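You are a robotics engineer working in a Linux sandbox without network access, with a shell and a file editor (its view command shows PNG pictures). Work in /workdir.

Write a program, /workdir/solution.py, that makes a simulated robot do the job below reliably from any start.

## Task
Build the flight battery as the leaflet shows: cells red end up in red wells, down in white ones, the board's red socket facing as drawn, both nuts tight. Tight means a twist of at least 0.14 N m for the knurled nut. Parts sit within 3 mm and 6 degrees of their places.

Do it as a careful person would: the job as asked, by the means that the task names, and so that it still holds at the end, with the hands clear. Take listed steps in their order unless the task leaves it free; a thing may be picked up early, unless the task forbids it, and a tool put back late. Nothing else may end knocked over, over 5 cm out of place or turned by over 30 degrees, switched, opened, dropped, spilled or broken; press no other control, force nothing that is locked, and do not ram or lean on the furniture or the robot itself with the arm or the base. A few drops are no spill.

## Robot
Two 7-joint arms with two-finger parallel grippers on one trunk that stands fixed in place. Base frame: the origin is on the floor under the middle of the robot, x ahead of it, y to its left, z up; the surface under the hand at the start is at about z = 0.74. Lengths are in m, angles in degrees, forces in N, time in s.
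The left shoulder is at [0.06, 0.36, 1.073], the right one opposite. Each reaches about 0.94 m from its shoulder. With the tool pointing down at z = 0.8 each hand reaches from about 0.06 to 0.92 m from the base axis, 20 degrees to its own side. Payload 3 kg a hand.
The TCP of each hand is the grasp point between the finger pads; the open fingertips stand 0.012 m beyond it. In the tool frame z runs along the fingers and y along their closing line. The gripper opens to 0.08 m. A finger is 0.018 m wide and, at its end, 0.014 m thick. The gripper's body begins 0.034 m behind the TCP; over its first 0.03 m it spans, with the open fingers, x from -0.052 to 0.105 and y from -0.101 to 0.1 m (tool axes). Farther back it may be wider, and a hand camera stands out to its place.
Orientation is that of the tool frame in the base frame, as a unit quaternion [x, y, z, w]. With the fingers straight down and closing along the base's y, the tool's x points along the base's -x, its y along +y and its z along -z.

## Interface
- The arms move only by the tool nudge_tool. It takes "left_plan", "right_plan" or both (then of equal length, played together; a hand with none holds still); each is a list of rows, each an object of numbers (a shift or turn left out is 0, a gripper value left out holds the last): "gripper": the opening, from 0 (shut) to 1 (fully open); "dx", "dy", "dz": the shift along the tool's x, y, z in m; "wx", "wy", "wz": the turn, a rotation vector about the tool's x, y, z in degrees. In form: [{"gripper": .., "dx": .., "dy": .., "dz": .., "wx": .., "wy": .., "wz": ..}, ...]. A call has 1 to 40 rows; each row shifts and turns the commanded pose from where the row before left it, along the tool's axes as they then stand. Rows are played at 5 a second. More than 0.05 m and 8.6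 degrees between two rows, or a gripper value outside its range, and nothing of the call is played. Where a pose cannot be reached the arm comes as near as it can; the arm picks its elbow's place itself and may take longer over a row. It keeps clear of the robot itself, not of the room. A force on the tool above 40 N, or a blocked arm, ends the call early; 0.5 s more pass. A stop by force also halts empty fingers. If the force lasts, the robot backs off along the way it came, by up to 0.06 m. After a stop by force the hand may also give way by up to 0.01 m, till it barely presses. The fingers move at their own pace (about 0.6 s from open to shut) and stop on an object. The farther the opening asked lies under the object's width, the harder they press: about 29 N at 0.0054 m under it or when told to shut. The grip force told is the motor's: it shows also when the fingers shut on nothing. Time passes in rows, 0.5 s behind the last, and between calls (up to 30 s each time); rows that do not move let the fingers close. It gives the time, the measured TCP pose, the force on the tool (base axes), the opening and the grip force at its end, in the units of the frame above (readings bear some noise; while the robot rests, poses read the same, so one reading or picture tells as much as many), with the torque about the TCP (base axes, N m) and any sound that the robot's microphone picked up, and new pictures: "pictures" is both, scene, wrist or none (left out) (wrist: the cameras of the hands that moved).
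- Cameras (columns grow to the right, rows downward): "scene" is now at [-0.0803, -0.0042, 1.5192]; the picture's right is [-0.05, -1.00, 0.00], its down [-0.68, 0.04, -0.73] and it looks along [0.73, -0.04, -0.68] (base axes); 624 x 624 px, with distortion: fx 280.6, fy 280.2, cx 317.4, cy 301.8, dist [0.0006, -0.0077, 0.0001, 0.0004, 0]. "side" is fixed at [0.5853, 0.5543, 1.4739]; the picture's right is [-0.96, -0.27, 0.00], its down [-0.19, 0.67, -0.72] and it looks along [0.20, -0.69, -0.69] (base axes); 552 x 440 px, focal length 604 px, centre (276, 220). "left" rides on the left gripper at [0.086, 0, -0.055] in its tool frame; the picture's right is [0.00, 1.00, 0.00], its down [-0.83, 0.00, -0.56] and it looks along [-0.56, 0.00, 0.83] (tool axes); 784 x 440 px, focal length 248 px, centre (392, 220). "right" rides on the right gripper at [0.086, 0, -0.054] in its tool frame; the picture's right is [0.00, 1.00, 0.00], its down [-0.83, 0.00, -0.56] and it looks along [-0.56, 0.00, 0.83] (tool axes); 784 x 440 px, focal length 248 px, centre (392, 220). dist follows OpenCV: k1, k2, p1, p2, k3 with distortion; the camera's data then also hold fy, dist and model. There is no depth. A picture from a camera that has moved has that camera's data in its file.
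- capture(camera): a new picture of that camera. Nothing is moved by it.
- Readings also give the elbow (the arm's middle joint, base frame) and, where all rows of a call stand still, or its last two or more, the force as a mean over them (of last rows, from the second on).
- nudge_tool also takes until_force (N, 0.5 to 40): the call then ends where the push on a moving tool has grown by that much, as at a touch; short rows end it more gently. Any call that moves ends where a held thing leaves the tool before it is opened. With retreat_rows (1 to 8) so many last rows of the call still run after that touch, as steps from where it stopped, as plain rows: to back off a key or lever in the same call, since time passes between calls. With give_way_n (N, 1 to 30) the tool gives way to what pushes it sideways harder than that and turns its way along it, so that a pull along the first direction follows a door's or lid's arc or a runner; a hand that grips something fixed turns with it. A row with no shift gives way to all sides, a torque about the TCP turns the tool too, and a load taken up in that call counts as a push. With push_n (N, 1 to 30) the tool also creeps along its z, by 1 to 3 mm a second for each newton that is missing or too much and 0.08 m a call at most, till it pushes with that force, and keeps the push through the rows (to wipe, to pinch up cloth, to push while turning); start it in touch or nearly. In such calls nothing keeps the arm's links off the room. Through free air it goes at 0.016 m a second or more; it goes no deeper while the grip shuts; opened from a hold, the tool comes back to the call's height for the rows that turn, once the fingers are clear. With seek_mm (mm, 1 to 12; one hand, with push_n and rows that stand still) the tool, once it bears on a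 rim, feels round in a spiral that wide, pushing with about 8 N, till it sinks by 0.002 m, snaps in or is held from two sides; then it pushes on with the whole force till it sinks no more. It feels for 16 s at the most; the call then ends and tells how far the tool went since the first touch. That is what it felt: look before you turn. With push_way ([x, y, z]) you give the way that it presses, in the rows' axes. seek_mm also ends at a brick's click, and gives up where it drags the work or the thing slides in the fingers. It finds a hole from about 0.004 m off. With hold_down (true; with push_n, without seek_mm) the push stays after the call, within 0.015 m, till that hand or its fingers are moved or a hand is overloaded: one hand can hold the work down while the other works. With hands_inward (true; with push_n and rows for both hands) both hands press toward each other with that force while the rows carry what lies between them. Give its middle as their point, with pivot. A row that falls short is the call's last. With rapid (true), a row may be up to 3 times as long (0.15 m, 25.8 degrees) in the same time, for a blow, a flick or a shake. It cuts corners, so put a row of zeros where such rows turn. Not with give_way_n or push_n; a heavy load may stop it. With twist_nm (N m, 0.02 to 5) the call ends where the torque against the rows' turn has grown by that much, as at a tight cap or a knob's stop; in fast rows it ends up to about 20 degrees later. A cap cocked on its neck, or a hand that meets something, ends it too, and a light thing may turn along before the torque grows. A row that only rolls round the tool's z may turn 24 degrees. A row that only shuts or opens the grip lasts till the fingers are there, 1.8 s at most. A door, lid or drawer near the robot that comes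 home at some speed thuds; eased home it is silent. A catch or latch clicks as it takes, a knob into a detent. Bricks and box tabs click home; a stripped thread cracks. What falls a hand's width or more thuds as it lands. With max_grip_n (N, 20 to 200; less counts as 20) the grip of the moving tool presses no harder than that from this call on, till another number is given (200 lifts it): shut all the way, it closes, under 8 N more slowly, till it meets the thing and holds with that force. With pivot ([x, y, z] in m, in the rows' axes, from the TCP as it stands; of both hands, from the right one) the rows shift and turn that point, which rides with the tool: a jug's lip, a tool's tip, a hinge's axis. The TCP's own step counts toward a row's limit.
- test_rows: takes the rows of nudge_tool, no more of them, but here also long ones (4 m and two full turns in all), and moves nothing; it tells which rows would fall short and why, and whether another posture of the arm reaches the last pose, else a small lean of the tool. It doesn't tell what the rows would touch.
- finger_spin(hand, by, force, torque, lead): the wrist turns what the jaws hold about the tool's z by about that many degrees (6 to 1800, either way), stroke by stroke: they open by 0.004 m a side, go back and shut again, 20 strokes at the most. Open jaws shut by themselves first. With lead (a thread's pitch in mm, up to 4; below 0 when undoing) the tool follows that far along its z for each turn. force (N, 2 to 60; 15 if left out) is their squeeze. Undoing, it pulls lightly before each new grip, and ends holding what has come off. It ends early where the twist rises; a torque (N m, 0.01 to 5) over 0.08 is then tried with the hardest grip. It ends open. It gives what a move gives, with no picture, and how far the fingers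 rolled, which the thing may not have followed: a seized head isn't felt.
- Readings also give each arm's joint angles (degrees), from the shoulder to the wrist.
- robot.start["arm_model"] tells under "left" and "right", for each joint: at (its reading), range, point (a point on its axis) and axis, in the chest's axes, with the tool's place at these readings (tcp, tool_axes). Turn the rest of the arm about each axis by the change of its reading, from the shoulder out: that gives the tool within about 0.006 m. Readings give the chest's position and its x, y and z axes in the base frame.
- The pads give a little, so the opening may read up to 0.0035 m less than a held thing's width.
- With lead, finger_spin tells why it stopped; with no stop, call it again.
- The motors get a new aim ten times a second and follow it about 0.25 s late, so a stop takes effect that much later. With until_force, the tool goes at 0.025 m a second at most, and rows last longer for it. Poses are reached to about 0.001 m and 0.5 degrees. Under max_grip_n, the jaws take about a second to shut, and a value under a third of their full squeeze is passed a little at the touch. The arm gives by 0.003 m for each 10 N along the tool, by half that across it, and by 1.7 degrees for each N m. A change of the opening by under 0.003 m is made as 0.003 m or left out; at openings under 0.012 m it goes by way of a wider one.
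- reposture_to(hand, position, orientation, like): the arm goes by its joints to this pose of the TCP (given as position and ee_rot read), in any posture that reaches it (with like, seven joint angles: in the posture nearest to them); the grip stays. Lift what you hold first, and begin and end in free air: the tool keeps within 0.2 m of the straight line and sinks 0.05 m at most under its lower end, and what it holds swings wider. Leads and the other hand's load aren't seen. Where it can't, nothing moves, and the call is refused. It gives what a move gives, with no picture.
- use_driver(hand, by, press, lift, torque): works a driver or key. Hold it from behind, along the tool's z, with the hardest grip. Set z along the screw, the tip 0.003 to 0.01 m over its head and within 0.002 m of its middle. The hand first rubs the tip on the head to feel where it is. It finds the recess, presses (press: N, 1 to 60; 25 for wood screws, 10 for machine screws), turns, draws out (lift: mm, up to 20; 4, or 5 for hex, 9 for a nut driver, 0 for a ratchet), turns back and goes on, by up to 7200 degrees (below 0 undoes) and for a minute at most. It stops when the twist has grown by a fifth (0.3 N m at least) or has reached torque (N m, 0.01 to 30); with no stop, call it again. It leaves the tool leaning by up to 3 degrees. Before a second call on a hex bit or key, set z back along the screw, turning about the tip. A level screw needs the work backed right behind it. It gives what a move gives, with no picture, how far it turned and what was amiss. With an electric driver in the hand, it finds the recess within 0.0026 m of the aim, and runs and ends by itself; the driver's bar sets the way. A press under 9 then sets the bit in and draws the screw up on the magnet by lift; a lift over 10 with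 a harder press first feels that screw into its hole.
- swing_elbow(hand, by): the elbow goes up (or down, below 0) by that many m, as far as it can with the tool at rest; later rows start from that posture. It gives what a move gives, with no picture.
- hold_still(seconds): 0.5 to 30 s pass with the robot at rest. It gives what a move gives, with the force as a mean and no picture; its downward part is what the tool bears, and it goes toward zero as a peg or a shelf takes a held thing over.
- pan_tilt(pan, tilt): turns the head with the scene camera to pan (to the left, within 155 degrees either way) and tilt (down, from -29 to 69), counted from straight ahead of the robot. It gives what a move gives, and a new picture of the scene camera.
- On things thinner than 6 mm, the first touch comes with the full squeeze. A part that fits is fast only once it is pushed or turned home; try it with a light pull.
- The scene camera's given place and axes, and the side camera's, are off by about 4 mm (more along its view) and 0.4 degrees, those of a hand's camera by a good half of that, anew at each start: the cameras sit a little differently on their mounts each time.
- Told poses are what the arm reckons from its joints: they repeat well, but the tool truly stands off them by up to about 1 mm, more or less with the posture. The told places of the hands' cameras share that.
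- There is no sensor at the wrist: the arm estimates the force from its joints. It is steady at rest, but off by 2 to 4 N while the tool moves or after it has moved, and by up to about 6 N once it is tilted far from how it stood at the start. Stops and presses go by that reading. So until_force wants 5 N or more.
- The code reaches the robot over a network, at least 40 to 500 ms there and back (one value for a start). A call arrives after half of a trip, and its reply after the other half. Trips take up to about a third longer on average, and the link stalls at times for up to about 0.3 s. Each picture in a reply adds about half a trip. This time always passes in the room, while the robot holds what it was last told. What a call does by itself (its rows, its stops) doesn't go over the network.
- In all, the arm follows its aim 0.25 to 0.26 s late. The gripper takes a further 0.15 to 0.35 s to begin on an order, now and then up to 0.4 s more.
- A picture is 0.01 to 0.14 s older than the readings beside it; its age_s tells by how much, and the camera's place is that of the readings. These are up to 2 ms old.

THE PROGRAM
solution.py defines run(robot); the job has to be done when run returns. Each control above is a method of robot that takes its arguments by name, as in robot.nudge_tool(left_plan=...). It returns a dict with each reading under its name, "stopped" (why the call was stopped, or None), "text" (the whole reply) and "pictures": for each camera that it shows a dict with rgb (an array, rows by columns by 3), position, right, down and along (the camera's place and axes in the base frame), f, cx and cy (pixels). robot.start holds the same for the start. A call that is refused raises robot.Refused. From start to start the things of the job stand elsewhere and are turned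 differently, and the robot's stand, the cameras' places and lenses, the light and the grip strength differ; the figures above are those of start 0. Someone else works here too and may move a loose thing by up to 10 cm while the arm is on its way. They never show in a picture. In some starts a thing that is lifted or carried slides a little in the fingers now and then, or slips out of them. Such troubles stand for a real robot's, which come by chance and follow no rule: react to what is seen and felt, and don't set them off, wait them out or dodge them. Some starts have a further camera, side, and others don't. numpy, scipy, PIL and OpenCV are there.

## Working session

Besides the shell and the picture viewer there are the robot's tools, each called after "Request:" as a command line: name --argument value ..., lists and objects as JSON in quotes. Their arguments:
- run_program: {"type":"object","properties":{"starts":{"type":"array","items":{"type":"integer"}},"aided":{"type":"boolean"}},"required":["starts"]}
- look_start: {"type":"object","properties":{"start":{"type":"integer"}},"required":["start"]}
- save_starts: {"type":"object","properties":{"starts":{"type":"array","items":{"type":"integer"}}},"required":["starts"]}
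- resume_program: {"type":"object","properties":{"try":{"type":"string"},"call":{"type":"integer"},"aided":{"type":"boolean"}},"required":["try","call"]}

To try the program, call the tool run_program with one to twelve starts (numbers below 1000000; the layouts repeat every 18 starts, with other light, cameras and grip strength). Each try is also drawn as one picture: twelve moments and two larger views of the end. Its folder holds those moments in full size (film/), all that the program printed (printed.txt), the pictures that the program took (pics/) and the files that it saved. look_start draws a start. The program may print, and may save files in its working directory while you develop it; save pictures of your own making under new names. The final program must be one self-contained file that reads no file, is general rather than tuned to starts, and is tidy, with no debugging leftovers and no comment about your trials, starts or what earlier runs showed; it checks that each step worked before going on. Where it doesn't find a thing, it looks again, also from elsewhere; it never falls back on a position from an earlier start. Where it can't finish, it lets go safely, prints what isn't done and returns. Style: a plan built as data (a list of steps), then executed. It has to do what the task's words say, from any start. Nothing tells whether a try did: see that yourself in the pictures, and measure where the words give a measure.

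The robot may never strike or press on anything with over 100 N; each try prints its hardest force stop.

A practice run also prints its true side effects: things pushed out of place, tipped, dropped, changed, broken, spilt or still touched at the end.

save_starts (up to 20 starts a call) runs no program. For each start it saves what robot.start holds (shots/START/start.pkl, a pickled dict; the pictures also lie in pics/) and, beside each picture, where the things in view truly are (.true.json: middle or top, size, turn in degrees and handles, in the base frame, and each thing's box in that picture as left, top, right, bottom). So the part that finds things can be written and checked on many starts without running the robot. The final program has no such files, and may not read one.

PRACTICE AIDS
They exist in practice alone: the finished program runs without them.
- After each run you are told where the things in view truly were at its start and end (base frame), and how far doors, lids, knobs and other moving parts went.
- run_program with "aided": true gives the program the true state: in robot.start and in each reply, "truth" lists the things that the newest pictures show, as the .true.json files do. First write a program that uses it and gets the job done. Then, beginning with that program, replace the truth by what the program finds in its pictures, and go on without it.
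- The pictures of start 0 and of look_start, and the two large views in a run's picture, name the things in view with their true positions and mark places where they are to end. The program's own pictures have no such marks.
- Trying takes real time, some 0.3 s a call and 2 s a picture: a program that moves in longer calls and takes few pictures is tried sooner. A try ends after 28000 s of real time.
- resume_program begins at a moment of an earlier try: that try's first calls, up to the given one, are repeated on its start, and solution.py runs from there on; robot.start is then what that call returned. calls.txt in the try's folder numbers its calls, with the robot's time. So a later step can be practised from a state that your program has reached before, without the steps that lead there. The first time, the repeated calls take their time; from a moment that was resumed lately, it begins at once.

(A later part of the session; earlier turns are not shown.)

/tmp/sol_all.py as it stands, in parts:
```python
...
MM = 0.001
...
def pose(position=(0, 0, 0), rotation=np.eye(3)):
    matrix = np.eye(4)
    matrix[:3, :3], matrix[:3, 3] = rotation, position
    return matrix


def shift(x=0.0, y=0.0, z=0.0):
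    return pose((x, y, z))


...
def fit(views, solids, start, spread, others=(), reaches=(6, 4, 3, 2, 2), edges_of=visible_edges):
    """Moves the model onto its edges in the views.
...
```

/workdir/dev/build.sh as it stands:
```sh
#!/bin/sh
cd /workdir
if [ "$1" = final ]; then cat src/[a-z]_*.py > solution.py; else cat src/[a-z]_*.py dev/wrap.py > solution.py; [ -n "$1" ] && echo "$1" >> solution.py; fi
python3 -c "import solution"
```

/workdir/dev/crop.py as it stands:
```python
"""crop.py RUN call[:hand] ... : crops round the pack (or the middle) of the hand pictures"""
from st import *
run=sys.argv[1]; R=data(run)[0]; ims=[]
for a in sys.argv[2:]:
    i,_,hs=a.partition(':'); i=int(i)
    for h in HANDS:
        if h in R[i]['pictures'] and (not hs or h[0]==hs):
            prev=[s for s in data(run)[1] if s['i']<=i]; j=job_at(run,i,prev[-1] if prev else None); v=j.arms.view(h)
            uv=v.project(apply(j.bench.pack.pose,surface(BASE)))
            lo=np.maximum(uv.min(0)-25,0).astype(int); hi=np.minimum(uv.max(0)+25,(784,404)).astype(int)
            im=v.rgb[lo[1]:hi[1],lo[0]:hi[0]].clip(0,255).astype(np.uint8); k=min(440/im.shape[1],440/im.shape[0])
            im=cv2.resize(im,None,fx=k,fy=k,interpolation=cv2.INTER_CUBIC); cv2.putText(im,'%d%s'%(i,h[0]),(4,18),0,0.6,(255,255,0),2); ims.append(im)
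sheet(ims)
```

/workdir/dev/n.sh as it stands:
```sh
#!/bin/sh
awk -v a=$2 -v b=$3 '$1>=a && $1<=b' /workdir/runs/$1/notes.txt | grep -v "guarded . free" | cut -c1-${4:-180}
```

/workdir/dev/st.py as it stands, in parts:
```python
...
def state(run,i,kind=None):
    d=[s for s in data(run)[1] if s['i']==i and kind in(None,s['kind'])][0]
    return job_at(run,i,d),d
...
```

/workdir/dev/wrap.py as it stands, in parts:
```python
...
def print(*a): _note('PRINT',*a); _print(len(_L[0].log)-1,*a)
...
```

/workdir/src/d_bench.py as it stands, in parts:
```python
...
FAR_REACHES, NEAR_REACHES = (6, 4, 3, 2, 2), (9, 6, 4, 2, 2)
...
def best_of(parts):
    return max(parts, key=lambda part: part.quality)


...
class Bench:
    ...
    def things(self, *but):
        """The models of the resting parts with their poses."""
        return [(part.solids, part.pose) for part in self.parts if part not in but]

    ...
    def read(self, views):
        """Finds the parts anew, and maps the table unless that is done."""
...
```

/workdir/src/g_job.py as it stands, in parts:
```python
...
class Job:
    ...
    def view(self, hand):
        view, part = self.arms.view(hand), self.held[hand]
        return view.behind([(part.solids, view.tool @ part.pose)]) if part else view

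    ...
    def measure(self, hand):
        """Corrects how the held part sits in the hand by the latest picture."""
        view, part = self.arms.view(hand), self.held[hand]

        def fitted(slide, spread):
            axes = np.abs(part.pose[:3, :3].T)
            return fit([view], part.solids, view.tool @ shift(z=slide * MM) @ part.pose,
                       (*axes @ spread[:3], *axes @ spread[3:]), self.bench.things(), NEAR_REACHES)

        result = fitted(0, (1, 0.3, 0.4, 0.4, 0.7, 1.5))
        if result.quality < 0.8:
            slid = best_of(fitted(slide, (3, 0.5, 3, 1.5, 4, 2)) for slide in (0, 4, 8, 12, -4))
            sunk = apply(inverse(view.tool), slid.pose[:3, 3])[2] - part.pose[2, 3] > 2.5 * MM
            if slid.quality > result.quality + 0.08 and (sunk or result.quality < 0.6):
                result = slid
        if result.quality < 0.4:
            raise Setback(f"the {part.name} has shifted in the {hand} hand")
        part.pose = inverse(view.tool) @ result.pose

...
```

```bash
cd /workdir; dev/n.sh 053_start183 50 67 220; sed -n 60,72p runs/053_start183/calls.txt | cut -c1-250; cd dev; python3 crop.py 053_start183 66 68 70 82
```

```text
  51   locate cell q0.74 n87/1  [745.1 130.2 776.7] y-0.0 t[-0. -0.] moved [-1.1 -0.  -0. ] 
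  51  grasp left cell 2 x 0.0 w 18.0 tips 46 yaw 300 pitch -16
  54  took w 17.5 N 32.2
  55   measure l cell q0.65 n60/6 [ 6.9  0.1 26.4] moved [-0.6  0.4 -0.2] [0.5 1.  0. ] z 867.0 
  55   locate base q0.80 n351/1  [ 706.  -120.2  740.5] y104.8 t[ 0. -0.] moved [ 0.3 -0.1 -0.3] 
  57   measure l cell q0.54 n22/6 [ 7.2  0.2 26.4] moved [ 0.3  0.1 -0.1] [-0.1  0.1  0. ] z 801.5 
  57   locate base q0.73 n262/1  [ 705.6 -119.7  741.2] y105.0 t[ 0. -0.] moved [-0.4  0.5  0.7] 
  60   locate base q0.72 n337/1  [ 705.5 -120.   741.1] y104.8 t[ 0. -0.] moved [-0.1 -0.3 -0.1] 
  60   seated cell True q0.96 n47/2 [-0.3 -0.  -0.1]
  60 STEP cell red end down in the well at (-24, 17.5) t 150.7 real 124
  62   locate cell q0.75 n88/1  [836.4 151.4 776.6] y-0.0 t[ 0. -0.] moved [-2.1 -0.7 -0.1] 
  62  grasp left cell 2 x 0.0 w 18.0 tips 46 yaw 285 pitch -24
  65  took w 17.3 N 31.9
  66   measure l cell q0.71 n67/6 [11.3  0.1 26. ] moved [ 0.1 -0.1 -0.3] [ 0.  -0.1  0. ] z 868.4 
  66   locate base q0.76 n308/1  [ 705.7 -120.6  740.4] y104.9 t[ 0. -0.] moved [ 0.2 -0.6 -0.7] 
60 150.7 s nudge_tool
61 152.3 s nudge_tool
62 155.0 s nudge_tool
63 156.0 s nudge_tool
64 158.6 s nudge_tool
65 159.7 s nudge_tool
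66 166.4 s nudge_tool
67 167.6 s nudge_tool
68 171.0 s nudge_tool
69 173.2 s nudge_tool
70 174.5 s nudge_tool
71 176.6 s nudge_tool
72 177.9 s nudge_tool
```

View /workdir/view/a.png

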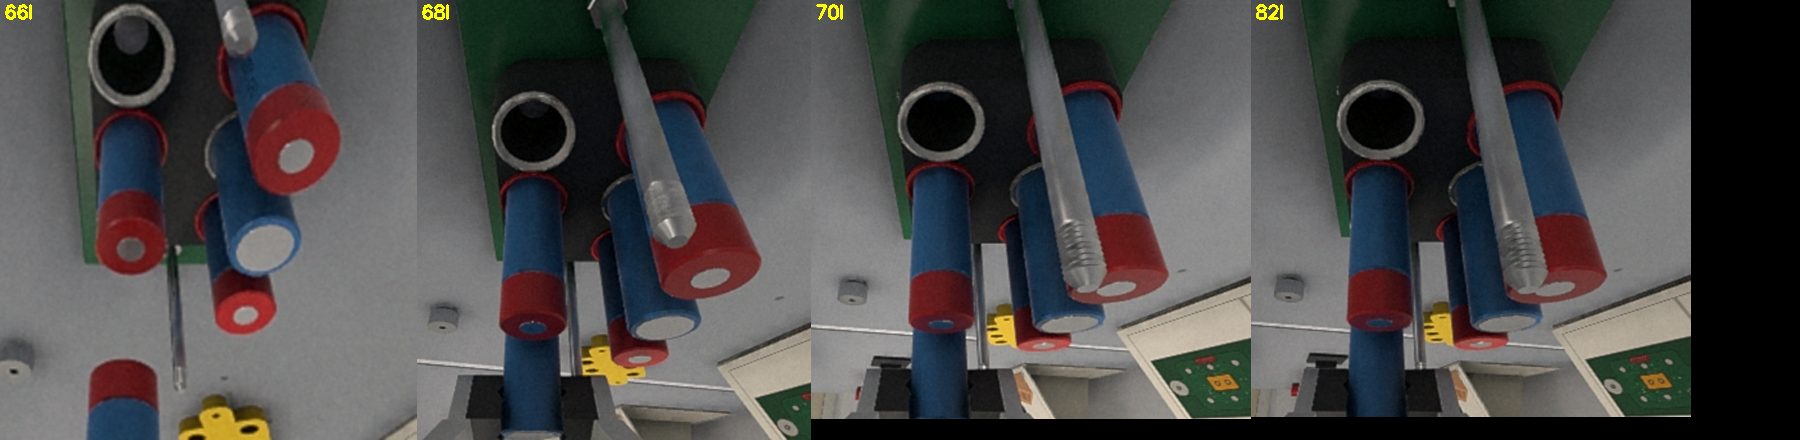

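```bash
cd /workdir; cat > dev/t80.py <<'E'
import re,glob,numpy as np
rows=[]
for f in sorted(glob.glob('/workdir/runs/0[45]*/notes.txt')):
    L=open(f).read().split('\n')
    for k,l in enumerate(L):
        m=re.search(r'measure (\w) (\w+) q([\d.]+) n(\d+)/(\d+) \[(.*?)\] moved \[(.*?)\] \[(.*?)\]',l)
        if m:
            mv=np.array(m[7].split(),float); r=np.array(m[8].split(),float)
            if np.linalg.norm(r[:2])>2.0 or np.linalg.norm(mv)>2.0:
                nxt=[x.strip()[:70] for x in L[k+1:k+12] if 'guarded' in x and 'stop' in x or 'seated' in x or 'PRINT' in x][:2]
                print(f.split('/')[-2],l.strip()[:100],'|',nxt)
E
python3 dev/t80.py | cut -c1-260
```

```text
047_start201 58   measure l cell q0.97 n72/1 [ 9.8 -0.1 27.6] moved [1.1 0.2 1.9] [-0.6 -0.6 -0. ] z 799.1 | ['59    guarded l stop off [0.4 0.3 4.3] F [-0.8, 0.5, 0.5]', '61   seated cell True q0.95 n84/2 [-0.  -0.3  0.1]']
050_start141 223   measure l board q0.82 n171/1 [ 0.1  0.  18.5] moved [0.2 0.1 2.1] [ 1.  -0.1  0.1] z 832.3 | ['226    guarded l stop off [-0.2 -0.2  2.7] F [0.9, -0.3, 1.0]', '228   seated board True q0.96 n193/2 [ 0.2 -0.1 -0.2]']
050_start143 21   measure l cell q0.99 n86/6 [-2.  -0.  28.9] moved [-1.7  0.1  3.6] [ 0.  -0.3 -0. ] z 863.2 | ['26   seated cell True q0.89 n78/2 [-0.  -0.3  0. ]']
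050_start147 21   measure r cell q0.98 n83/6 [-1.6 -0.2 28.2] moved [-1.6 -0.1  3. ] [ 0.1 -0.2  0. ] z 864.3 | ['24    guarded r stop off [0.1 0.1 4.2] F [-1.6, -1.0, -0.2]', '26   seated cell True q0.85 n75/2 [0.1 0.3 0.7]']
050_start148 79   measure l cell q0.98 n84/6 [ 2.7 -0.  23.8] moved [ 2.9  0.2 -1.5] [ 2.7  2.  -0. ] z 867.8 | ['82    guarded l stop off [0.2 0.4 3.5] F [1.0, 0.1, 0.2]', '84   seated cell True q0.92 n81/2 [-0.2 -0.3 -0. ]']
052_start161 21   measure l cell q0.97 n84/6 [-2.2 -0.2 29.2] moved [-2.3 -0.2  3.9] [-0.2  0.3  0. ] z 863.8 | ['26   seated cell True q0.85 n75/2 [ 0.1 -0.2  0.2]']
052_start163 22   measure l cell q0.95 n83/6 [-2.1  0.  28.2] moved [-1.8 -0.2  3.4] [-0.8  0.2  0. ] z 862.0 | ['25    guarded l stop off [-0.  -0.3  3.8] F [-0.4, -1.0, 0.5]', '27   seated cell True q0.86 n76/2 [-0.1 -0.1 -0. ]']
052_start164 108   measure r board q0.82 n172/6 [-0.5  0.  24.2] moved [-0.4  0.   8.1] [4.1 0.1 0.1] z 825.5 | ['111    guarded r stop off [-0.4  0.4  3.4] F [-1.8, 0.0, 2.3]', '113   seated board True q0.94 n199/2 [-0.3  0.2 -0.3]']
052_start165 21   measure r cell q0.92 n79/6 [-2.  -0.2 29. ] moved [-2.4 -0.   4.5] [-0.4 -0.2 -0. ] z 861.3 | ['24    guarded r stop off [0.4 0.3 2.9] F [-0.3, 0.1, -0.5]', '26   seated cell True q0.88 n77/2 [-0.   0.3 -0.2]']
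052_start167 147   measure l board q0.88 n182/6 [-2.2 -0.1 24.2] moved [-0.6 -0.   6.7] [0.2 0.2 0.4] z 827.5 | ['152   seated board True q0.89 n162/2 [ 0.6 -0.4 -0.6]']
052_start172 117   measure r cell q0.64 n56/6 [ 0.1  0.2 27.8] moved [0.9 0.1 2.1] [-0.2 -0.9 -0. ] z 864.6 | ['122   seated cell True q0.90 n70/2 [-0.1 -0.2  0.4]']
052_start173 67   measure l cell q0.68 n64/6 [11.  -0.3 27.9] moved [-1.  -0.   1.9] [ 4.8 -2.9  0. ] z 800.2 | ['68    guarded l stop off [-0.3 -0.2  6.3] F [-0.7, 0.3, 1.1]', '70   seated cell True q0.92 n71/2 [-0.1  0.  -0.1]']
052_start173 77   measure l cell q0.66 n62/6 [ 8.6 -0.  29.6] moved [-3.2  0.   4.1] [ 1.5  3.8 -0. ] z 951.5 | ['90   seated cell True q0.88 n69/2 [ 0.4 -0.1  0.1]']
052_start173 85   measure r cell q0.81 n73/6 [ 2.3 -0.1 28.3] moved [ 4.1 -0.5  2.9] [-1.8 -4.1  0. ] z 864.2 | ['90   seated cell True q0.88 n69/2 [ 0.4 -0.1  0.1]']
052_start190 21   measure l cell q0.82 n74/6 [-3.   0.2 29.8] moved [-2.8  0.2  3.8] [-0.1 -0.5  0. ] z 862.8 | ['26   seated cell True q0.94 n83/2 [ 0.  -0.2  0.1]']
053_start171 66   measure l cell q0.94 n85/6 [-1.2 -0.2 30.4] moved [-0.6  0.2  3.8] [ 1.6  0.2 -0. ] z 796.9 | ['69   seated cell True q0.92 n81/2 [-0.  -0.2 -0.2]']
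053_start171 195   measure r spacer q0.90 n228/1 [-6.5  0.1 16.7] moved [-0.5 -0.   2.3] [-0.2  1.   0.1] z 831.2 | ['200   seated spacer True q0.95 n258/2 [0. 0. 0.]']
053_start175 58   measure l cell q0.90 n85/1 [11.1 -0.1 28.1] moved [ 0.9 -0.1  2.6] [-0.7 -0.9 -0. ] z 863.0 | ['63   seated cell True q0.97 n85/2 [ 0.  -0.2  0. ]']
053_start175 175   measure r board q0.80 n158/6 [-0.2 -0.  20.6] moved [-0.1 -0.   4.1] [ 1.3 -0.   0.1] z 831.1 | ['180   seated board True q0.96 n199/2 [-0.1  0.1 -0. ]']
053_start181 25   measure l cell q0.94 n83/6 [-2.2  0.  28.6] moved [-2.4  0.1  3.7] [-0.2 -0.4  0. ] z 864.1 | ['28    guarded l stop off [0.4 0.4 3.5] F [1.6, -0.7, 1.2]', '30   seated cell True q0.76 n67/2 [-0.  -0.   0.4]']
053_start182 22   measure l cell q0.98 n86/6 [-1.   0.1 28.3] moved [-0.9  0.1  2.9] [ 0.4  0.3 -0. ] z 863.2 | ['27   seated cell True q0.91 n80/2 [ 0.2 -0.4 -0.5]']
053_start183 21   measure r cell q1.00 n86/6 [-2.1 -0.2 29.1] moved [-1.7 -0.2  3.9] [-0.5 -0.6 -0. ] z 860.9 | ['26   seated cell True q0.85 n75/2 [-0.1  0.3  0.4]']
053_start183 68   measure l cell q0.55 n21/6 [12.4  0.1 26.7] moved [1.1 0.  0.7] [ 6.4 -1.9  0. ] z 799.8 | ['69    guarded l stop off [ 0.5  0.4 17.9] F [1.8, -0.9, 1.0]', '71    guarded l stop off [-0.2  1.  17.4] F [3.5, -0.6, 1.0]']
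```

```bash
cd /workdir; cat src/c_vision.py
```

```text
# ------------------------------------------------------------------ vision

FULL_COLOUR = {"green": 0.05, "red": 0.12, "amber": 0.12, "blue": 0.08}
FREE_ROWS = 404     # the hand's body fills the rows of a picture below this


class View:
    """A hand camera's picture, with the pose it was taken from."""

    def __init__(self, picture, tool, mount, opening, balance):
        self.tool, self.opening = tool, opening
        self.eye = tool @ mount
        self.focus = picture["f"]
        self.centre = np.array([picture["cx"], picture["cy"]]) - 0.5
        self.rgb = np.minimum(picture["rgb"][:FREE_ROWS] * balance, 255 * balance.min()).astype(np.float32)
        self.in_front = [(finger_solids(opening), tool)]
        self.layers, self.mask = {}, None

    def behind(self, things):
        """The same view with these things, given as solids with their pose, standing in front of all else."""
        view = copy.copy(self)
        view.in_front, view.mask = self.in_front + things, None
        return view

    def project(self, points):
        local = apply(inverse(self.eye), points)
        return self.centre + self.focus * local[..., :2] / np.maximum(local[..., 2:], 1e-3)

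    def within(self, pixels, border=3):
        return ((pixels > border) & (pixels < np.array(self.rgb.shape[1::-1]) - 1 - border)).all(-1)

    def amount(self, colour):
        """How much of the colour each pixel holds, in grey levels."""
        if colour not in self.layers:
            r, g, b = cv2.split(self.rgb)
            self.layers[colour] = np.maximum(0, {
                "green": lambda: g - np.maximum(r, b),
                "red": lambda: r - g - np.abs(g - b),
                "amber": lambda: np.minimum(r, g) - b,
                "blue": lambda: b - np.maximum(r, g),
                "black": lambda: 255 - (r + g + b) / 3,
                "white": lambda: np.minimum(np.minimum(r, g), b),
            }[colour]())
        return self.layers[colour]

    def share(self, colour):
        """From 0 where a pixel lacks the colour to 1 where it plainly has it."""
        return (self.amount(colour) / (sum(cv2.split(self.rgb)) + 30) / FULL_COLOUR[colour]).clip(0, 1)

    def sample(self, layer, pixels):
        pixels = pixels.astype(np.float32)
        return cv2.remap(layer, pixels[..., 0], pixels[..., 1], cv2.INTER_LINEAR,
                         borderMode=cv2.BORDER_REPLICATE)

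    def open_pixels(self):
        """1 where the fingers, and what they hold, leave the picture free."""
        if self.mask is None:
            self.mask = np.ones(self.rgb.shape[:2], np.float32)
            for solids, frame in self.in_front:
                for solid in solids:
                    corners = self.project(apply(frame, solid.corners(1.5) * MM)).round().astype(np.int32)
                    cv2.fillConvexPoly(self.mask, cv2.convexHull(corners), 0)
        return self.mask

    def from_above(self, layer, points):
        """The layer's values at a grid of points, and where the view has any."""
        pixels = self.project(points)
        return self.sample(layer, pixels), self.within(pixels) * (self.sample(self.open_pixels(), pixels) > 0.99)

    def hidden(self, points, things, margin):
        """Which points the things, given as solids with their pose, hide from this view."""
        hidden = np.zeros(len(points), bool)
        for solids, frame in things:
            back = inverse(frame)
            local, eye = apply(back, points) / MM, apply(back, self.eye[:3, 3]) / MM
            for solid in solids:
                if solid.filled:
                    hidden |= solid.hides(local, eye, margin)
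        return hidden


def visible_edges(view, solids, frame, others=()):
    """The model's edges that the view can show: points, tangents, ways out and colours."""
    eye = apply(inverse(frame), view.eye[:3, 3]) / MM
    found = {number: solid.edges(eye) for number, solid in enumerate(solids) if solid.colour}
    points, tangents, outward = (np.vstack(column) for column in zip(*found.values()))
    owners = np.repeat(list(found), [len(edges[0]) for edges in found.values()])
    colours, filled = (np.array(column)[owners] for column in zip(*((s.colour, s.filled) for s in solids)))
    world, toward = apply(frame, points * MM), unit(eye - points)
    keep = view.within(view.project(world)) & ~view.hidden(world, [*view.in_front, *others], 1.0)
    for number, solid in enumerate(solids):
        if solid.filled:
            # An edge is lost behind any solid, and also in front of one of its own colour.
            depth = np.where(filled & (colours == solid.colour), -150, 0.1)
            beside = points + 0.3 * outward + depth[:, None] * toward
            keep[keep] = (owners[keep] == number) | ~solid.hides(beside[keep], eye, 0.0)
    return points[keep] * MM, tangents[keep], outward[keep], colours[keep]


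def match_edges(view, frame, edges, reach):
    """Seeks each edge across itself: its normal in the picture, its offset, and whether it showed."""
    points, tangents, outward, colours = edges
    pixels = view.project(apply(frame, points))
    along = unit(view.project(apply(frame, points + 1e-4 * tangents)) - pixels)
    normals = along[:, ::-1] * (1, -1)
    out = view.project(apply(frame, points + 1e-4 * outward)) - pixels
    normals *= np.sign((out * normals).sum(1))[:, None]
    steps = np.arange(-reach - 1.5, reach + 1.6, 0.5)
    lines = pixels[:, None] + steps[:, None] * normals[:, None]
    falls = np.zeros((len(points), len(steps) - 4))
    for colour in set(colours):
        mine = colours == colour
        profile = sum(view.sample(view.amount(colour), lines[mine] + side * along[mine, None])
                      for side in (-1, 0, 1)) / 3
        falls[mine] = profile[:, :-4] + profile[:, 1:-3] - profile[:, 3:-1] - profile[:, 4:]
    nearness = 1 - 0.5 * (steps[3:-3] / reach) ** 2
    best = (falls[:, 1:-1] * nearness).argmax(1) + 1
    before, peak, after = (falls[np.arange(len(best)), best + k] for k in (-1, 0, 1))
    bend = np.minimum(before - 2 * peak + after, -1e-6)
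    offsets = steps[best + 2] + (0.25 * (before - after) / bend).clip(-1, 1)
    faintest = np.where(np.isin(colours, ("white", "black")), 25, 10)
    return normals, offsets, (peak > faintest) & (peak >= np.maximum(before, after) * 0.97)


@dataclass
class Fit:
    """Where a model came to lie on the pictures."""
    pose: np.ndarray
    quality: float      # the share of the visible edges that lie where the model has them
    count: int          # how many edge points that are


def fit(views, solids, start, spread, others=(), reaches=(6, 4, 3, 2, 2), edges_of=visible_edges):
    """Moves the model onto its edges in the views.

    spread tells how far off the start may be, along the model's axes in
    millimetres and about them in degrees.
    """
    scale = np.array(spread, float) * np.repeat([MM, np.pi / 180], 3)
    frame, moved = start, np.zeros(6)
    for reach in reaches:
        slopes, offsets, seen = [], [], 0
        for view in views:
            edges = edges_of(view, solids, frame, others)
            if not len(edges[0]):
                continue
            normals, offset, showed = match_edges(view, frame, edges, reach)
            points, normals = edges[0][showed], normals[showed]
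            here = view.project(apply(frame, points))
            nudges = [np.tile(axis, (len(points), 1)) for axis in np.eye(3)]
            nudges += [np.cross(axis, points) for axis in np.eye(3)]
            slopes.append(np.column_stack([((view.project(apply(frame, points + 1e-5 * nudge)) - here)
                                            * normals).sum(1) / 1e-5 for nudge in nudges]) * scale)
            offsets.append(offset[showed])
            seen += len(showed)
        if sum(map(len, offsets)) < 6:
            return Fit(start, 0.0, 0)
        slopes, offsets = np.vstack(slopes), np.concatenate(offsets)
        step = np.zeros(6)
        for tolerance in np.linspace(reach, max(reach / 4, 0.5), 5):
            weights = 1 / (1 + ((offsets - slopes @ step) / tolerance) ** 2) ** 2
            step = np.linalg.solve(slopes.T @ (slopes * weights[:, None]) + np.eye(6),
                                   slopes.T @ (weights * offsets) - moved)
        moved += step
        change = moved * scale
        frame = start @ pose(change[:3], Rotation.from_rotvec(change[3:]).as_matrix())
    count = int((np.abs(offsets - slopes @ step) < 1.0).sum())
    return Fit(frame, count / seen, count)


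def pad_edges(view, *_):
    """The edges of the black finger pads that face the hand's camera."""
    half = view.opening / MM / 2
    front, back, top, tip = 8.9, -7.65, -5.9, 9.5
    rows = []
    for side in (-1, 1):
        rows += [((front, side * (half + 9.43), z), (0, 0, 1), (0, side, 0)) for z in np.linspace(-4, 8, 12)]
        rows += [((x, side * (half + 7.97), top), (1, 0, 0), (0, side, 0)) for x in np.linspace(-6, 7, 12)]
        for y in side * (half + np.linspace(1.5, 7, 6)):
            rows += [((front, y, tip), (0, 1, 0), (0, 0, 1)), ((back, y, top), (0, 1, 0), (-1, 0, 0))]
    points, tangents, outward = np.array(rows, float).transpose(1, 0, 2)
    return points * MM, tangents, outward, np.full(len(rows), "black")


def true_mount(view):
    """Where the camera really sits on the tool, judged by the fingers it sees; None if they don't show."""
    starts = [view.tool @ shift(0, y, z) for y in (0, -3 * MM, 3 * MM) for z in (0, -3 * MM, 3 * MM)]
    best = max((fit([view], (), start, (4, 4, 4, 0.25, 0.01, 0.25), reaches=(10, 6, 4, 2, 2), edges_of=pad_edges)
                for start in starts), key=lambda result: result.quality)
    return inverse(best.pose) @ view.eye if best.quality > 0.65 else None


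def table_grid(window, step):
    """Points on the table within a window, which is given as least and most x, then least and most y."""
    xs, ys = np.arange(window[0], window[1], step), np.arange(window[2], window[3], step)
    return np.stack(np.meshgrid(xs, ys, [TABLE], indexing="ij"), -1)[:, :, 0]


@functools.lru_cache(maxsize=None)
def stencil(top, colour, height, yaw, step):
    """Weights that respond to the colour inside the top faces at this height and to its lack beside them."""
    band = 4 * step / MM
    reach = max(np.hypot(abs(s.x) + s.length / 2, abs(s.y) + s.width / 2) for s in top) + band
    ticks = np.arange(-round(reach * MM / step), round(reach * MM / step) + 1) * step / MM
    points = np.stack(np.meshgrid(ticks, ticks, indexing="ij"), -1) @ turn("z", yaw)[:2, :2]

    def nearest(solids):
        return np.min([s.outside(points) for s in solids] + [np.full(points.shape[:2], np.inf)], 0)

    mine = [s for s in top if (s.colour, s.high) == (colour, height)]
    faces, holes = nearest([s for s in mine if s.filled]), nearest([s for s in mine if not s.filled])
    covers = nearest([s for s in top if s.filled and s.high > height])
    alike = nearest([s for s in top if s.filled and s.colour == colour])
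    inside = (faces < 0) & (holes > 0) & (covers > 0)
    if any(s.kind == "ring" for s in mine):
        inside &= faces > -3
    lacks = [area / area.sum() for area in ((faces < band) & (alike > 0), holes < 0) if area.any()]
    if inside.sum() * (step / MM) ** 2 < 70:
        return None
    return (inside / inside.sum() - sum(lacks) / len(lacks)).astype(np.float32)


def weighted_mean(values, weights):
    return (np.sum(np.multiply(values, weights), 0) / np.sum(weights, 0).clip(1e-12)).astype(np.float32)


def mean_from_above(views, layer_of, points):
    """The mean of the views' layers at a grid of points."""
    return weighted_mean(*zip(*(view.from_above(layer_of(view), points) for view in views)))


def colour_scores(views, top, points, step, yaws):
    """How well the top faces' colours are met at each grid point, for each yaw."""
    faces = {(s.colour, s.high) for s in top if s.filled and s.colour in FULL_COLOUR}
    maps = {(colour, height): mean_from_above(views, lambda view: view.share(colour), points + (0, 0, height * MM))
            for colour, height in faces}
    scores = []
    for yaw in yaws:
        stencils = {face: stencil(top, *face, yaw, step) for face in faces}
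        scores.append(np.mean([cv2.filter2D(maps[face], -1, weights)
                               for face, weights in stencils.items() if weights is not None], 0))
    return np.array(scores)


def nut_scores(views, points, step):
    """How much each grid point looks like a dark hole in a plain, bright, colourless ring."""
    ticks = np.arange(-6, 7) * step / MM
    ring = (np.abs(np.hypot(*np.meshgrid(ticks, ticks)) - 5.8) < 0.8).astype(np.uint8)
    top = points + (0, 0, NUT_HEIGHT * MM)
    scores = []
    for view in views:
        level, known = view.from_above(view.amount("white") / np.median(view.amount("white")), top)
        tint, _ = view.from_above(np.max([view.share(colour) for colour in FULL_COLOUR], 0), top)
        darkest, brightest = cv2.erode(level, ring), cv2.dilate(level, ring)
        score = (darkest - level - (brightest - darkest) / 2) / darkest.clip(0.7)
        score = score.clip(0) * cv2.erode(known.astype(np.uint8), ring) * (cv2.blur(tint, (15, 15)) < 0.3)
        scores.append(2 * cv2.dilate(score, np.ones((3, 3))) + 0.2 * score)
    return np.sort(scores, 0)[-3:].mean(0, keepdims=True)


def scan(views, rest, window, allowed, most, level=0.0):
    """Likely feet of a part that rests in the window, this high over the table; the likeliest first."""
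    step = 3 * MM if rest.period else 1.25 * MM
    points, yaws = table_grid(window, step) + (0, 0, level), range(0, rest.period or 1, 10)
    scores = colour_scores(views, rest.top, points, step, yaws) if rest.top else nut_scores(views, points, step)
    best, which = scores.max(0), scores.argmax(0)
    return [flat(*points[peak], yaws[which[peak]]) for peak in peaks(best * allowed(points), most)]


def nuts_on_rims(views, window, allowed):
    """Likely feet of nuts that stand on their rims, with scores: a lone glinting block with a stub of collar.

    The steep views tell best which way a nut faces. Where it doesn't glint in them, those square to its axis do.
    """
    def glint(view):
        white = view.amount("white")
        return ((white / (cv2.medianBlur(white.astype(np.uint8), 51) + np.float32(1)) - 1) / 0.3).clip(-0.5, 1)

    points, yaws = table_grid(window, MM), range(0, 360, 10)
    top = points + (0, 0, ON_RIM.top[0].high * MM)
    values, known = map(np.float32, zip(*(view.from_above(glint(view), top) for view in views)))
    rays = np.float32([unit(view.eye[:3, 3] - top) for view in views])
    steep = known * rays[..., 2] ** 8
    bright, around, scores = weighted_mean(values, steep), np.mgrid[-17:18, -17:18].transpose(1, 2, 0), []
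    for yaw in yaws:
        away = np.min([solid.outside(around @ turn("z", yaw)[:2, :2]) for solid in ON_RIM.top], 0)
        inside = (0.5 - away).clip(0, 1)
        beside = (away < 6) * (1 - inside)
        square = weighted_mean(values, steep * np.exp(-30 * (rays @ np.float32(turn("z", yaw)[:3, 0])) ** 2))
        scores.append(np.max([cv2.filter2D(layer, -1, inside / inside.sum() - beside / beside.sum())
                              for layer in (bright, 0.45 * square)], 0))
    ring = (np.abs(np.linalg.norm(around, axis=2) - 16) < 1).astype(np.uint8)
    alone = 1 - cv2.dilate(cv2.blur(bright, (7, 7)), ring).clip(0)
    best, which = np.max(scores, 0), np.argmax(scores, 0)
    return [(flat(*points[peak], yaws[which[peak]]), best[peak] * alone[peak])
            for peak in peaks(best * allowed(points), 80) if best[peak] * alone[peak] > 0.15]


def peaks(scores, most):
    """The indices of the highest local maxima."""
    found = np.argwhere((scores == ndimage.maximum_filter(scores, 13)) & (scores > 0.1))
    return sorted(map(tuple, found), key=lambda peak: -scores[peak])[:most]


def leaning_cells(views, window, allowed, most, known):
    """Likely poses of cells that lean any way at all: a red cap with blue next to it, of no known thing."""
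    masked = {colour: [view.behind([([s for s in solids if s.colour == colour], frame) for solids, frame in known])
                       for view in views] for colour in ("red", "blue")}

    def colour_at(colour, points):
        return mean_from_above(masked[colour], lambda view: view.share(colour), points)

    grid = table_grid(window, 3 * MM)
    points = np.array([grid + (0, 0, height * MM) for height in range(9, 100, 5)])
    red = ndimage.uniform_filter([colour_at("red", layer) * allowed(grid) for layer in points], 3)
    turns = [turn("z", yaw) @ turn("y", tilt) for yaw in range(0, 360, 8) for tilt in range(2, 180, 8)]
    poses = []
    for peak in peaks(red, most):
        bodies = points[peak] - np.array([np.outer((15, 27, 39, 51), way[:3, 2]) for way in turns]) * MM
        blue = colour_at("blue", bodies).mean(1) * (bodies[:, -1, 2] > TABLE + 4 * MM)
        if blue.max() > 0.5:
            poses.append(pose(points[peak]) @ turns[blue.argmax()] @ shift(z=-26 * MM))
    return poses


def plain_regions(view):
    """Numbers the large, even areas of a picture, such as the table top; all else is 0."""
    logs = cv2.GaussianBlur(np.log(view.rgb + 20), (0, 0), 1.0)
    slope = np.hypot(*np.gradient(logs, axis=(0, 1))).max(2)
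    plain = cv2.erode(((slope < 0.02) * view.open_pixels()).astype(np.uint8), np.ones((3, 3)))
    _, labels, stats, _ = cv2.connectedComponentsWithStats(plain, connectivity=4)
    labels *= stats[labels, cv2.CC_STAT_AREA] > 6000
    return cv2.dilate(labels.astype(np.float32), np.ones((5, 5)))
```

```bash
cd /workdir; cat > dev/t81.py <<'E'
import re,glob,numpy as np,collections
D=collections.defaultdict(list)
for f in sorted(glob.glob('/workdir/runs/0[345]*/notes.txt')):
    for l in open(f):
        m=re.search(r'measure (\w) (\w+) q([\d.]+) n(\d+)/(\d+) \[(.*?)\] moved \[(.*?)\] \[(.*?)\]',l)
        if m:
            mv=np.array(m[7].split(),float); r=np.array(m[8].split(),float)
            D[m[2]].append((float(m[3]),int(m[4]),np.linalg.norm(mv),np.linalg.norm(r[:2])))
for k,v in D.items():
    v=np.array(v); print(k,len(v),'q',np.percentile(v[:,0],[0,1,5,50]),'n',np.percentile(v[:,1],[0,1,5,25,50,100]))
    big=v[(v[:,2]>2)|(v[:,3]>2)]; print('  big',len(big),'n',np.sort(big[:,1])[:12])
v=np.array(D['cell']); lo=v[v[:,1]<35]; print(len(lo)); print(np.percentile(lo[:,0],[0,5,25,50,100]), np.percentile(lo[:,2],[50,90,100]), np.percentile(lo[:,3],[50,90,100]))
E
python3 dev/t81.py
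```

```text
cell 1438 q [0.44  0.54  0.6   0.865] n [18. 22. 28. 61. 74. 90.]
  big 37 n [21. 31. 41. 52. 54. 54. 56. 57. 57. 62. 64. 66.]
board 212 q [0.46   0.5011 0.5955 0.81  ] n [ 76.    91.44 113.   150.75 160.   187.  ]
  big 11 n [141. 157. 158. 160. 161. 162. 171. 172. 178. 179. 182.]
nut 404 q [0.48 0.75 0.79 0.89] n [13. 21. 22. 24. 25. 28.]
  big 1 n [28.]
spacer 216 q [0.37   0.4845 0.7275 0.89  ] n [ 86.  143.6 163.  219.5 243.  269. ]
  big 5 n [143. 175. 228. 238. 247.]
164
[0.44 0.53 0.59 0.64 0.81] [0.14142136 0.24494897 2.83019434] [0.1        0.2236068  6.67607669]
```

```bash
cd /workdir; cat dev/st.py; cat dev/wrap.py
```

```text
"""rebuild the job at a logged state"""
from lib import *
import zlib
SEATS=[s.arguments[0] for s in PLAN if s.arguments and isinstance(s.arguments[0],Seat)]
_cache={}; ALLR=RESTS+(ON_RIM,)+OVERTURNED
def rundir(run): return sorted(glob.glob(f'/workdir/runs/{run}') or glob.glob(f'/workdir/runs/{run}*'))[-1]
def data(run):
    if run not in _cache:
        d=rundir(run); name=d.split('/')[-1]
        _cache[run]=({e['i']:e for e in replies(name)},pickle.load(open(d+'/states.pkl','rb')),pickle.loads(zlib.decompress(open(d+'/jobs.pkl','rb').read())))
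    return _cache[run]
def load(j,d):
    b=j.bench
    def P(t):
        if not t: return None
        p=Part(ALLR[t[0]],t[1].copy(),t[2],t[3])
        if t[4]: b.pack=p
        return p
    b.parts=[P(t) for t in d['parts']]; j.held={h:P(t) for h,t in d['held'].items()}; b.built=[]
    for k in d['built']: b.fill(SEATS[k])
    j.arms.mounts=dict(d['mounts']); j.arms.balances=dict(d['balances']); j.arms.calibrated=set(HANDS)
    b.sleeves=d['sleeves']; b.mapped=d['mapped']
    if 'heights' in d: b.heights=d['heights']; b.top=d['top']; b.normals,b.edges=square_edges(cv2.convexHull(cv2.findNonZero(b.top.astype(np.uint8)))[:,0,::-1]*GRID+WINDOW[::2])
def job_at(run,i,d=None):
    R,S,J=data(run); j=Job(FakeRobot(R[0] if 0 in R else [e for e in R.values() if len(e['pictures'])>1][0]))
    full=[x for x in J if x['i']<=i][-1]; load(j,full)
    if d: load(j,d)
    if i in R:
        for h in HANDS:
            if h in R[i]['pictures']: rgb(R[i],h)
        j.arms.reply=R[i]
    return j
def state(run,i,kind=None):
    d=[s for s in data(run)[1] if s['i']==i and kind in(None,s['kind'])][0]
    return job_at(run,i,d),d
def views_at(run,j,calls):
    R=data(run)[0]; V=[]
    for i in calls:
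        if i in R:
            j.arms.reply=R[i]
            for h in HANDS:
                if h in R[i]['pictures']: rgb(R[i],h); V.append(j.arms.view(h))
    return V
def ri(p): return ALLR.index(p.rest) if p.rest in ALLR else 0
def listing(b): return ' '.join('%s%d%s(%.0f %.0f %.0f y%.0f %.2f)'%(p.name[:2],ri(p),'~'*p.askew,*p.pose[:3,3]*1000,heading(p.pose[:3,0]),p.quality) for p in b.parts)


# ---- dev wrapper
import pickle as _pk, time as _time, traceback as _tb, base64 as _b64, zlib as _zl
np.set_printoptions(suppress=True,precision=1,linewidth=200)
_notes=[]
def _show(T): return '%s y%.1f t%s'%(T[:3,3]*1000,heading(T[:3,0]),np.degrees(T[:2,2]))
class _Logger:
    def __init__(s,robot):
        s._r=robot; s.start=robot.start; s.Refused=robot.Refused; s.log=[]; s._keep('start',{},robot.start); s.hook=None
    def _keep(s,name,k,rep):
        e={a:b for a,b in rep.items() if a not in('pictures','arm_model')}
        e['pictures']={c:{a:b for a,b in p.items() if a!='rgb'} for c,p in rep.get('pictures',{}).items()}
        e['call']=name; e['args']=k; s.log.append(e)
        extra=[l for l in rep.get('text','').split('\n') if l and not l.startswith(('left_','right_','t:','chest','head','right joints','left joints','pictures','stopped in row'))]
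        if extra and name!='start': _note('   text',' / '.join(extra)[:300])
    def __getattr__(s,name):
        f=getattr(s._r,name)
        def g(**k):
            if s.hook: s.hook(name,k)
            rep=f(**k); s._keep(name,k,rep); return rep
        return g
_L=[None]
def _note(*a): _notes.append('%4d '%(len(_L[0].log)-1 if _L[0] else 0)+' '.join(map(str,a)))
_NAME={'base':'pack base','spacer':'cell spacer','board':'contact board','nut':'knurled nut','cell':'flight cell'}
def _truth(job,name,P):
    T=[t for t in job.arms.reply.get('truth',[]) if t['name']==_NAME[name]]
    if not T: return ''
    t=min(T,key=lambda t:np.linalg.norm(np.array(t['centre'])-P[:3,3]))
    return 'ERR %s foot %.1f yaw %s tilt %s'%((P[:2,3]-t['centre'][:2])*1000,(P[2,3]-t['foot_top_z'][0])*1000-(32.5 if name=='cell' else 0),t['yaw'],t['tilt'])
_SEATS=[s.arguments[0] for s in PLAN if s.arguments and isinstance(s.arguments[0],Seat)]
_RESTS=RESTS+(ON_RIM,)+OVERTURNED
def _ri(p): return _RESTS.index(p.rest) if p.rest in _RESTS else 0
def _dump(j,full=True):
    b=j.bench; D=lambda p:p and (_ri(p),p.pose.copy(),p.quality,p.askew,p is b.pack)
    d=dict(i=len(_L[0].log)-1,parts=[D(p) for p in b.parts],held={h:D(p) for h,p in j.held.items()},built=[_SEATS.index(s) for s in b.built],
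           mounts=dict(j.arms.mounts),balances=dict(j.arms.balances),sleeves=b.sleeves,mapped=b.mapped)
    if full: d.update(heights=b.heights,top=b.top,normals=b.normals,edges=b.edges)
    return d
def _load(j,d):
    b=j.bench
    def P(t):
        if not t: return None
        p=Part(_RESTS[t[0]],t[1].copy(),t[2],t[3])
        if t[4]: b.pack=p
        return p
    b.parts=[P(t) for t in d['parts']]; j.held={h:P(t) for h,t in d['held'].items()}
    for k in d['built']: b.fill(_SEATS[k])
    j.strokes=dict.fromkeys(STUDS,0); j.turned=dict.fromkeys(STUDS,0); j.arms.mounts=dict(d['mounts']); j.arms.balances=dict(d['balances']); j.arms.calibrated=set(HANDS)
    b.sleeves=d['sleeves']; b.mapped=d['mapped']
    if 'heights' in d: b.heights=d['heights']; b.top=d['top']; b.normals,b.edges=square_edges(cv2.convexHull(cv2.findNonZero(b.top.astype(np.uint8)))[:,0,::-1]*GRID+WINDOW[::2])
_states=[]; _jobs=[]; _fits=[]
_fit0=fit
def fit(*a,**k):
    r=_fit0(*a,**k); _fits.append(r); return r
def _wrap(name,after):
    f=getattr(Job,name)
    def g(self,*a,**k):
        _fits.clear(); before=None; res='raised'
        if name in('locate','measure','seated'):
            part=a[0] if name=='locate' else self.held[a[0]] if name=='measure' else self.bench.pack; before=part.pose.copy()
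            d=_dump(self,False); d.update(kind=name,hand=a[1] if name=='locate' else a[0],part=self.bench.parts.index(part) if part in self.bench.parts else None,seat=_SEATS.index(a[1]) if name=='seated' else None); _states.append(d)
        try: res=f(self,*a,**k); return res
        finally:
            try: after(self,before,res,*a,**k)
            except Exception as e: _note('note failed',name,repr(e))
    setattr(Job,name,g)
def _q(b=None):
    if not _fits: return 'q-'
    b=b or max(_fits,key=lambda f:f.quality); return 'q%.2f n%d/%d'%(b.quality,b.count,len(_fits))
_wrap('locate',lambda j,b,r,part,hand:_note('  locate',part.name,_q(),'ASKEW'*part.askew,_show(part.pose),'moved',(part.pose-b)[:3,3]*1000,_truth(j,part.name,part.pose)))
_wrap('measure',lambda j,b,r,hand:_note('  measure',hand[0],j.held[hand].name,_q(),j.held[hand].pose[:3,3]*1000,'moved',(j.held[hand].pose-b)[:3,3]*1000,rotation_between(b,j.held[hand].pose),'z %.1f'%((j.arms.tool(hand)@j.held[hand].pose)[2,3]*1000),_truth(j,j.held[hand].name,j.arms.tool(hand)@j.held[hand].pose)))
_wrap('seated',lambda j,b,r,hand,seat:_note('  seated',seat.name,r,_q(_sf(seat)),(_sf(seat).pose-j.bench.pack.pose@seat.place)[:3,3]*1000))
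def _sf(seat): return max(_fits[-3 if seat.thread else -1:],key=lambda f:f.quality)
_wrap('approach',lambda j,b,r,g:_note(' grasp',g.hand,g.part.name,_ri(g.part),'x',g.grip.x,'w',g.grip.width,'tips',g.grip.tips,'yaw',g.yaw,'pitch',g.pitch))
_wrap('take',lambda j,b,r,hand,*a:_note(' took w %.1f'%(j.arms.opening(hand)*1000),'N',j.arms.reply[hand+'_grasp_force']))
_wrap('survey',lambda j,b,r:_note(' survey missing',j.bench.missing(),' '.join('%s%d%s(%.0f %.0f %.0f %.2f)'%(p.name[:2],_ri(p),'~'*p.askew,*p.pose[:3,3]*1000,p.quality) for p in j.bench.parts)))
def _mv(j,b,r,hand,*way,**k):
    if 'until_force' in k: _note('   guarded',hand[0],'stop' if j.arms.reply['stopped'] else 'free','off',(j.arms.tool(hand)-way[-1])[:3,3]*1000,'F',j.arms.reply[hand+'_contact_force'])
_wrap('move',_mv)
_DROP=dict(p=0,rng=None,left=None,most=4,names=('cell','nut','spacer','board','base'),rows=(3,16))
_take=Job.take
def _tk(j,hand,part,tool):
    _take(j,hand,part,tool); D=_DROP
    if D['rng'] is None: D['rng']=np.random.default_rng(int(abs(j.arms.robot.start['left_position'][0]*1e5)+abs(j.arms.robot.start['t']*10))+D.get('seed',0))
    p=D['p'].get(part.name,0) if isinstance(D['p'],dict) else D['p']
    D['left']=int(D['rng'].integers(*D['rows'])) if D['most']>0 and D['rng'].random()<p else None; D['hand']=hand
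Job.take=_tk
_play=Arms.play
def _pl(a,plans,look=False,**o):
    D=_DROP; h=D.get('hand')
    if D['left'] is not None and list(plans)==[h]:
        rows=plans[h]
        if any('gripper' in r for r in rows): D['left']=None
        elif len(rows)>D['left']:
            k=D['left']; D['left']=None; D['most']-=1; w=a.opening(h)
            _play(a,{h:rows[:k]+[jaws(min(w+0.006,0.08)),STILL,STILL,jaws(0)]}); _note('DROP at',a.tool(h)[:3,3]*1000)
            a.reply['stopped']='the thing has left the tool'; return True
        else: D['left']-=len(rows)
    return _play(a,plans,look,**o)
Arms.play=_pl
_carry=carry_out
def carry_out(job,step):
    _note('STEP',step.name,'t',job.arms.reply['t'],'real %.0f'%(_time.time()-_t0))
    _jobs.append(dict(_dump(job),step=PLAN.index(step)))
    return _carry(job,step)
_print=print
def print(*a): _note('PRINT',*a); _print(len(_L[0].log)-1,*a)
_run=run
def run(robot):
    global _t0
    _t0=_time.time(); _L[0]=_Logger(robot)
    try: _run(_L[0])
    except Exception: _print(_tb.format_exc()[-900:])
    finally:
        _pk.dump(_L[0].log,open('log.pkl','wb')); _pk.dump(_states,open('states.pkl','wb')); open('jobs.pkl','wb').write(_zl.compress(_pk.dumps(_jobs))); open('notes.txt','w').write('\n'.join(_notes)+'\n')
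```

```bash
cd /workdir/dev; cat > t82.py <<'E'
from st import *
import re
for f in sorted(glob.glob('/workdir/runs/0[345]*/notes.txt')):
    run=f.split('/')[-2]
    for l in open(f):
        m=re.search(r'(\d+)\s+measure (\w) (\w+) q([\d.]+) n(\d+)/(\d+) \[(.*?)\] moved \[(.*?)\] \[(.*?)\]',l)
        if not m or int(m[6])!=6: continue
        mv=np.array(m[8].split(),float); r=np.array(m[9].split(),float)
        if not(np.linalg.norm(r[:2])>2.0 or np.linalg.norm(mv)>2.0) or int(m[5])>66: continue
        try:
            j,d=state(run,int(m[1]),'measure'); hand=d['hand']; view,part=j.arms.view(hand),j.held[hand]
            def fitted(slide, spread):
                axes = np.abs(part.pose[:3, :3].T)
                return fit([view], part.solids, view.tool @ shift(z=slide * MM) @ part.pose,(*axes @ spread[:3], *axes @ spread[3:]), j.bench.things(), NEAR_REACHES)
            a=fitted(0, (1, 0.3, 0.4, 0.4, 0.7, 1.5)); b=best_of(fitted(slide, (3, 0.5, 3, 1.5, 4, 2)) for slide in (0, 4, 8, 12, -4))
            print(run,m[1],m[3],'tight %.2f %d'%(a.quality,a.count),'free %.2f %d'%(b.quality,b.count),mv,r)
        except Exception as e: print(run,m[1],'err',repr(e)[:60])
E
python3 t82.py
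```

```text
030_start93 87 cell tight 0.59 50 free 0.64 54 [-2.5 -0.  -0.7] [-0.3 -0.7  0. ]
034_start117 88 cell tight 0.55 47 free 0.64 54 [ 2.5  0.3 -3.2] [2.5 2.1 0. ]
036_start128 173 nut tight 0.00 0 free 1.00 28 [ 0.9 -0.   6. ] [0.4 0.6 0. ]
036_start129 57 cell tight 0.52 48 free 0.64 57 [-1.6 -0.1  1.3] [ 0.5  0.9 -0. ]
036_start129 90 cell tight 0.48 21 free 0.67 31 [ 2.   0.1 -2. ] [ 0.1  1.6 -0. ]
036_start130 92 cell tight 0.52 44 free 0.61 52 [ 1.7 -0.  -2. ] [-1.8  0.6 -0. ]
037_start139 98 cell tight 0.37 41 free 0.61 41 [ 0.1 -0.   1.7] [-0.4 -3.8 -0. ]
037_start139 106 cell tight 0.47 41 free 0.66 57 [-0.3  1.1  1.7] [-0.5  2.4  0. ]
052_start172 117 cell tight 0.52 45 free 0.64 56 [0.9 0.1 2.1] [-0.2 -0.9 -0. ]
052_start173 67 cell tight 0.57 54 free 0.68 64 [-1.  -0.   1.9] [ 4.8 -2.9  0. ]
052_start173 77 cell tight 0.55 52 free 0.66 62 [-3.2  0.   4.1] [ 1.5  3.8 -0. ]
053_start183 68 cell tight 0.44 17 free 0.55 21 [1.1 0.  0.7] [ 6.4 -1.9  0. ]
```

```bash
cd /workdir; rm -rf /tmp/src_v053; cp -r src /tmp/src_v053; python3 - <<'E'
p='src/g_job.py'; s=open(p).read()
old="""            if slid.quality > result.quality + 0.08 and (sunk or result.quality < 0.6):
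"""
new="""            gain = (slid.quality - result.quality) * min(slid.count / 40, 1)    # a few edges can fit by chance
            if gain > 0.08 and (sunk or result.quality < 0.6):
"""
assert old in s; open(p,'w').write(s.replace(old,new))
E
awk 'length>115' src/*.py; dev/build.sh
```

```text
(no output)
```

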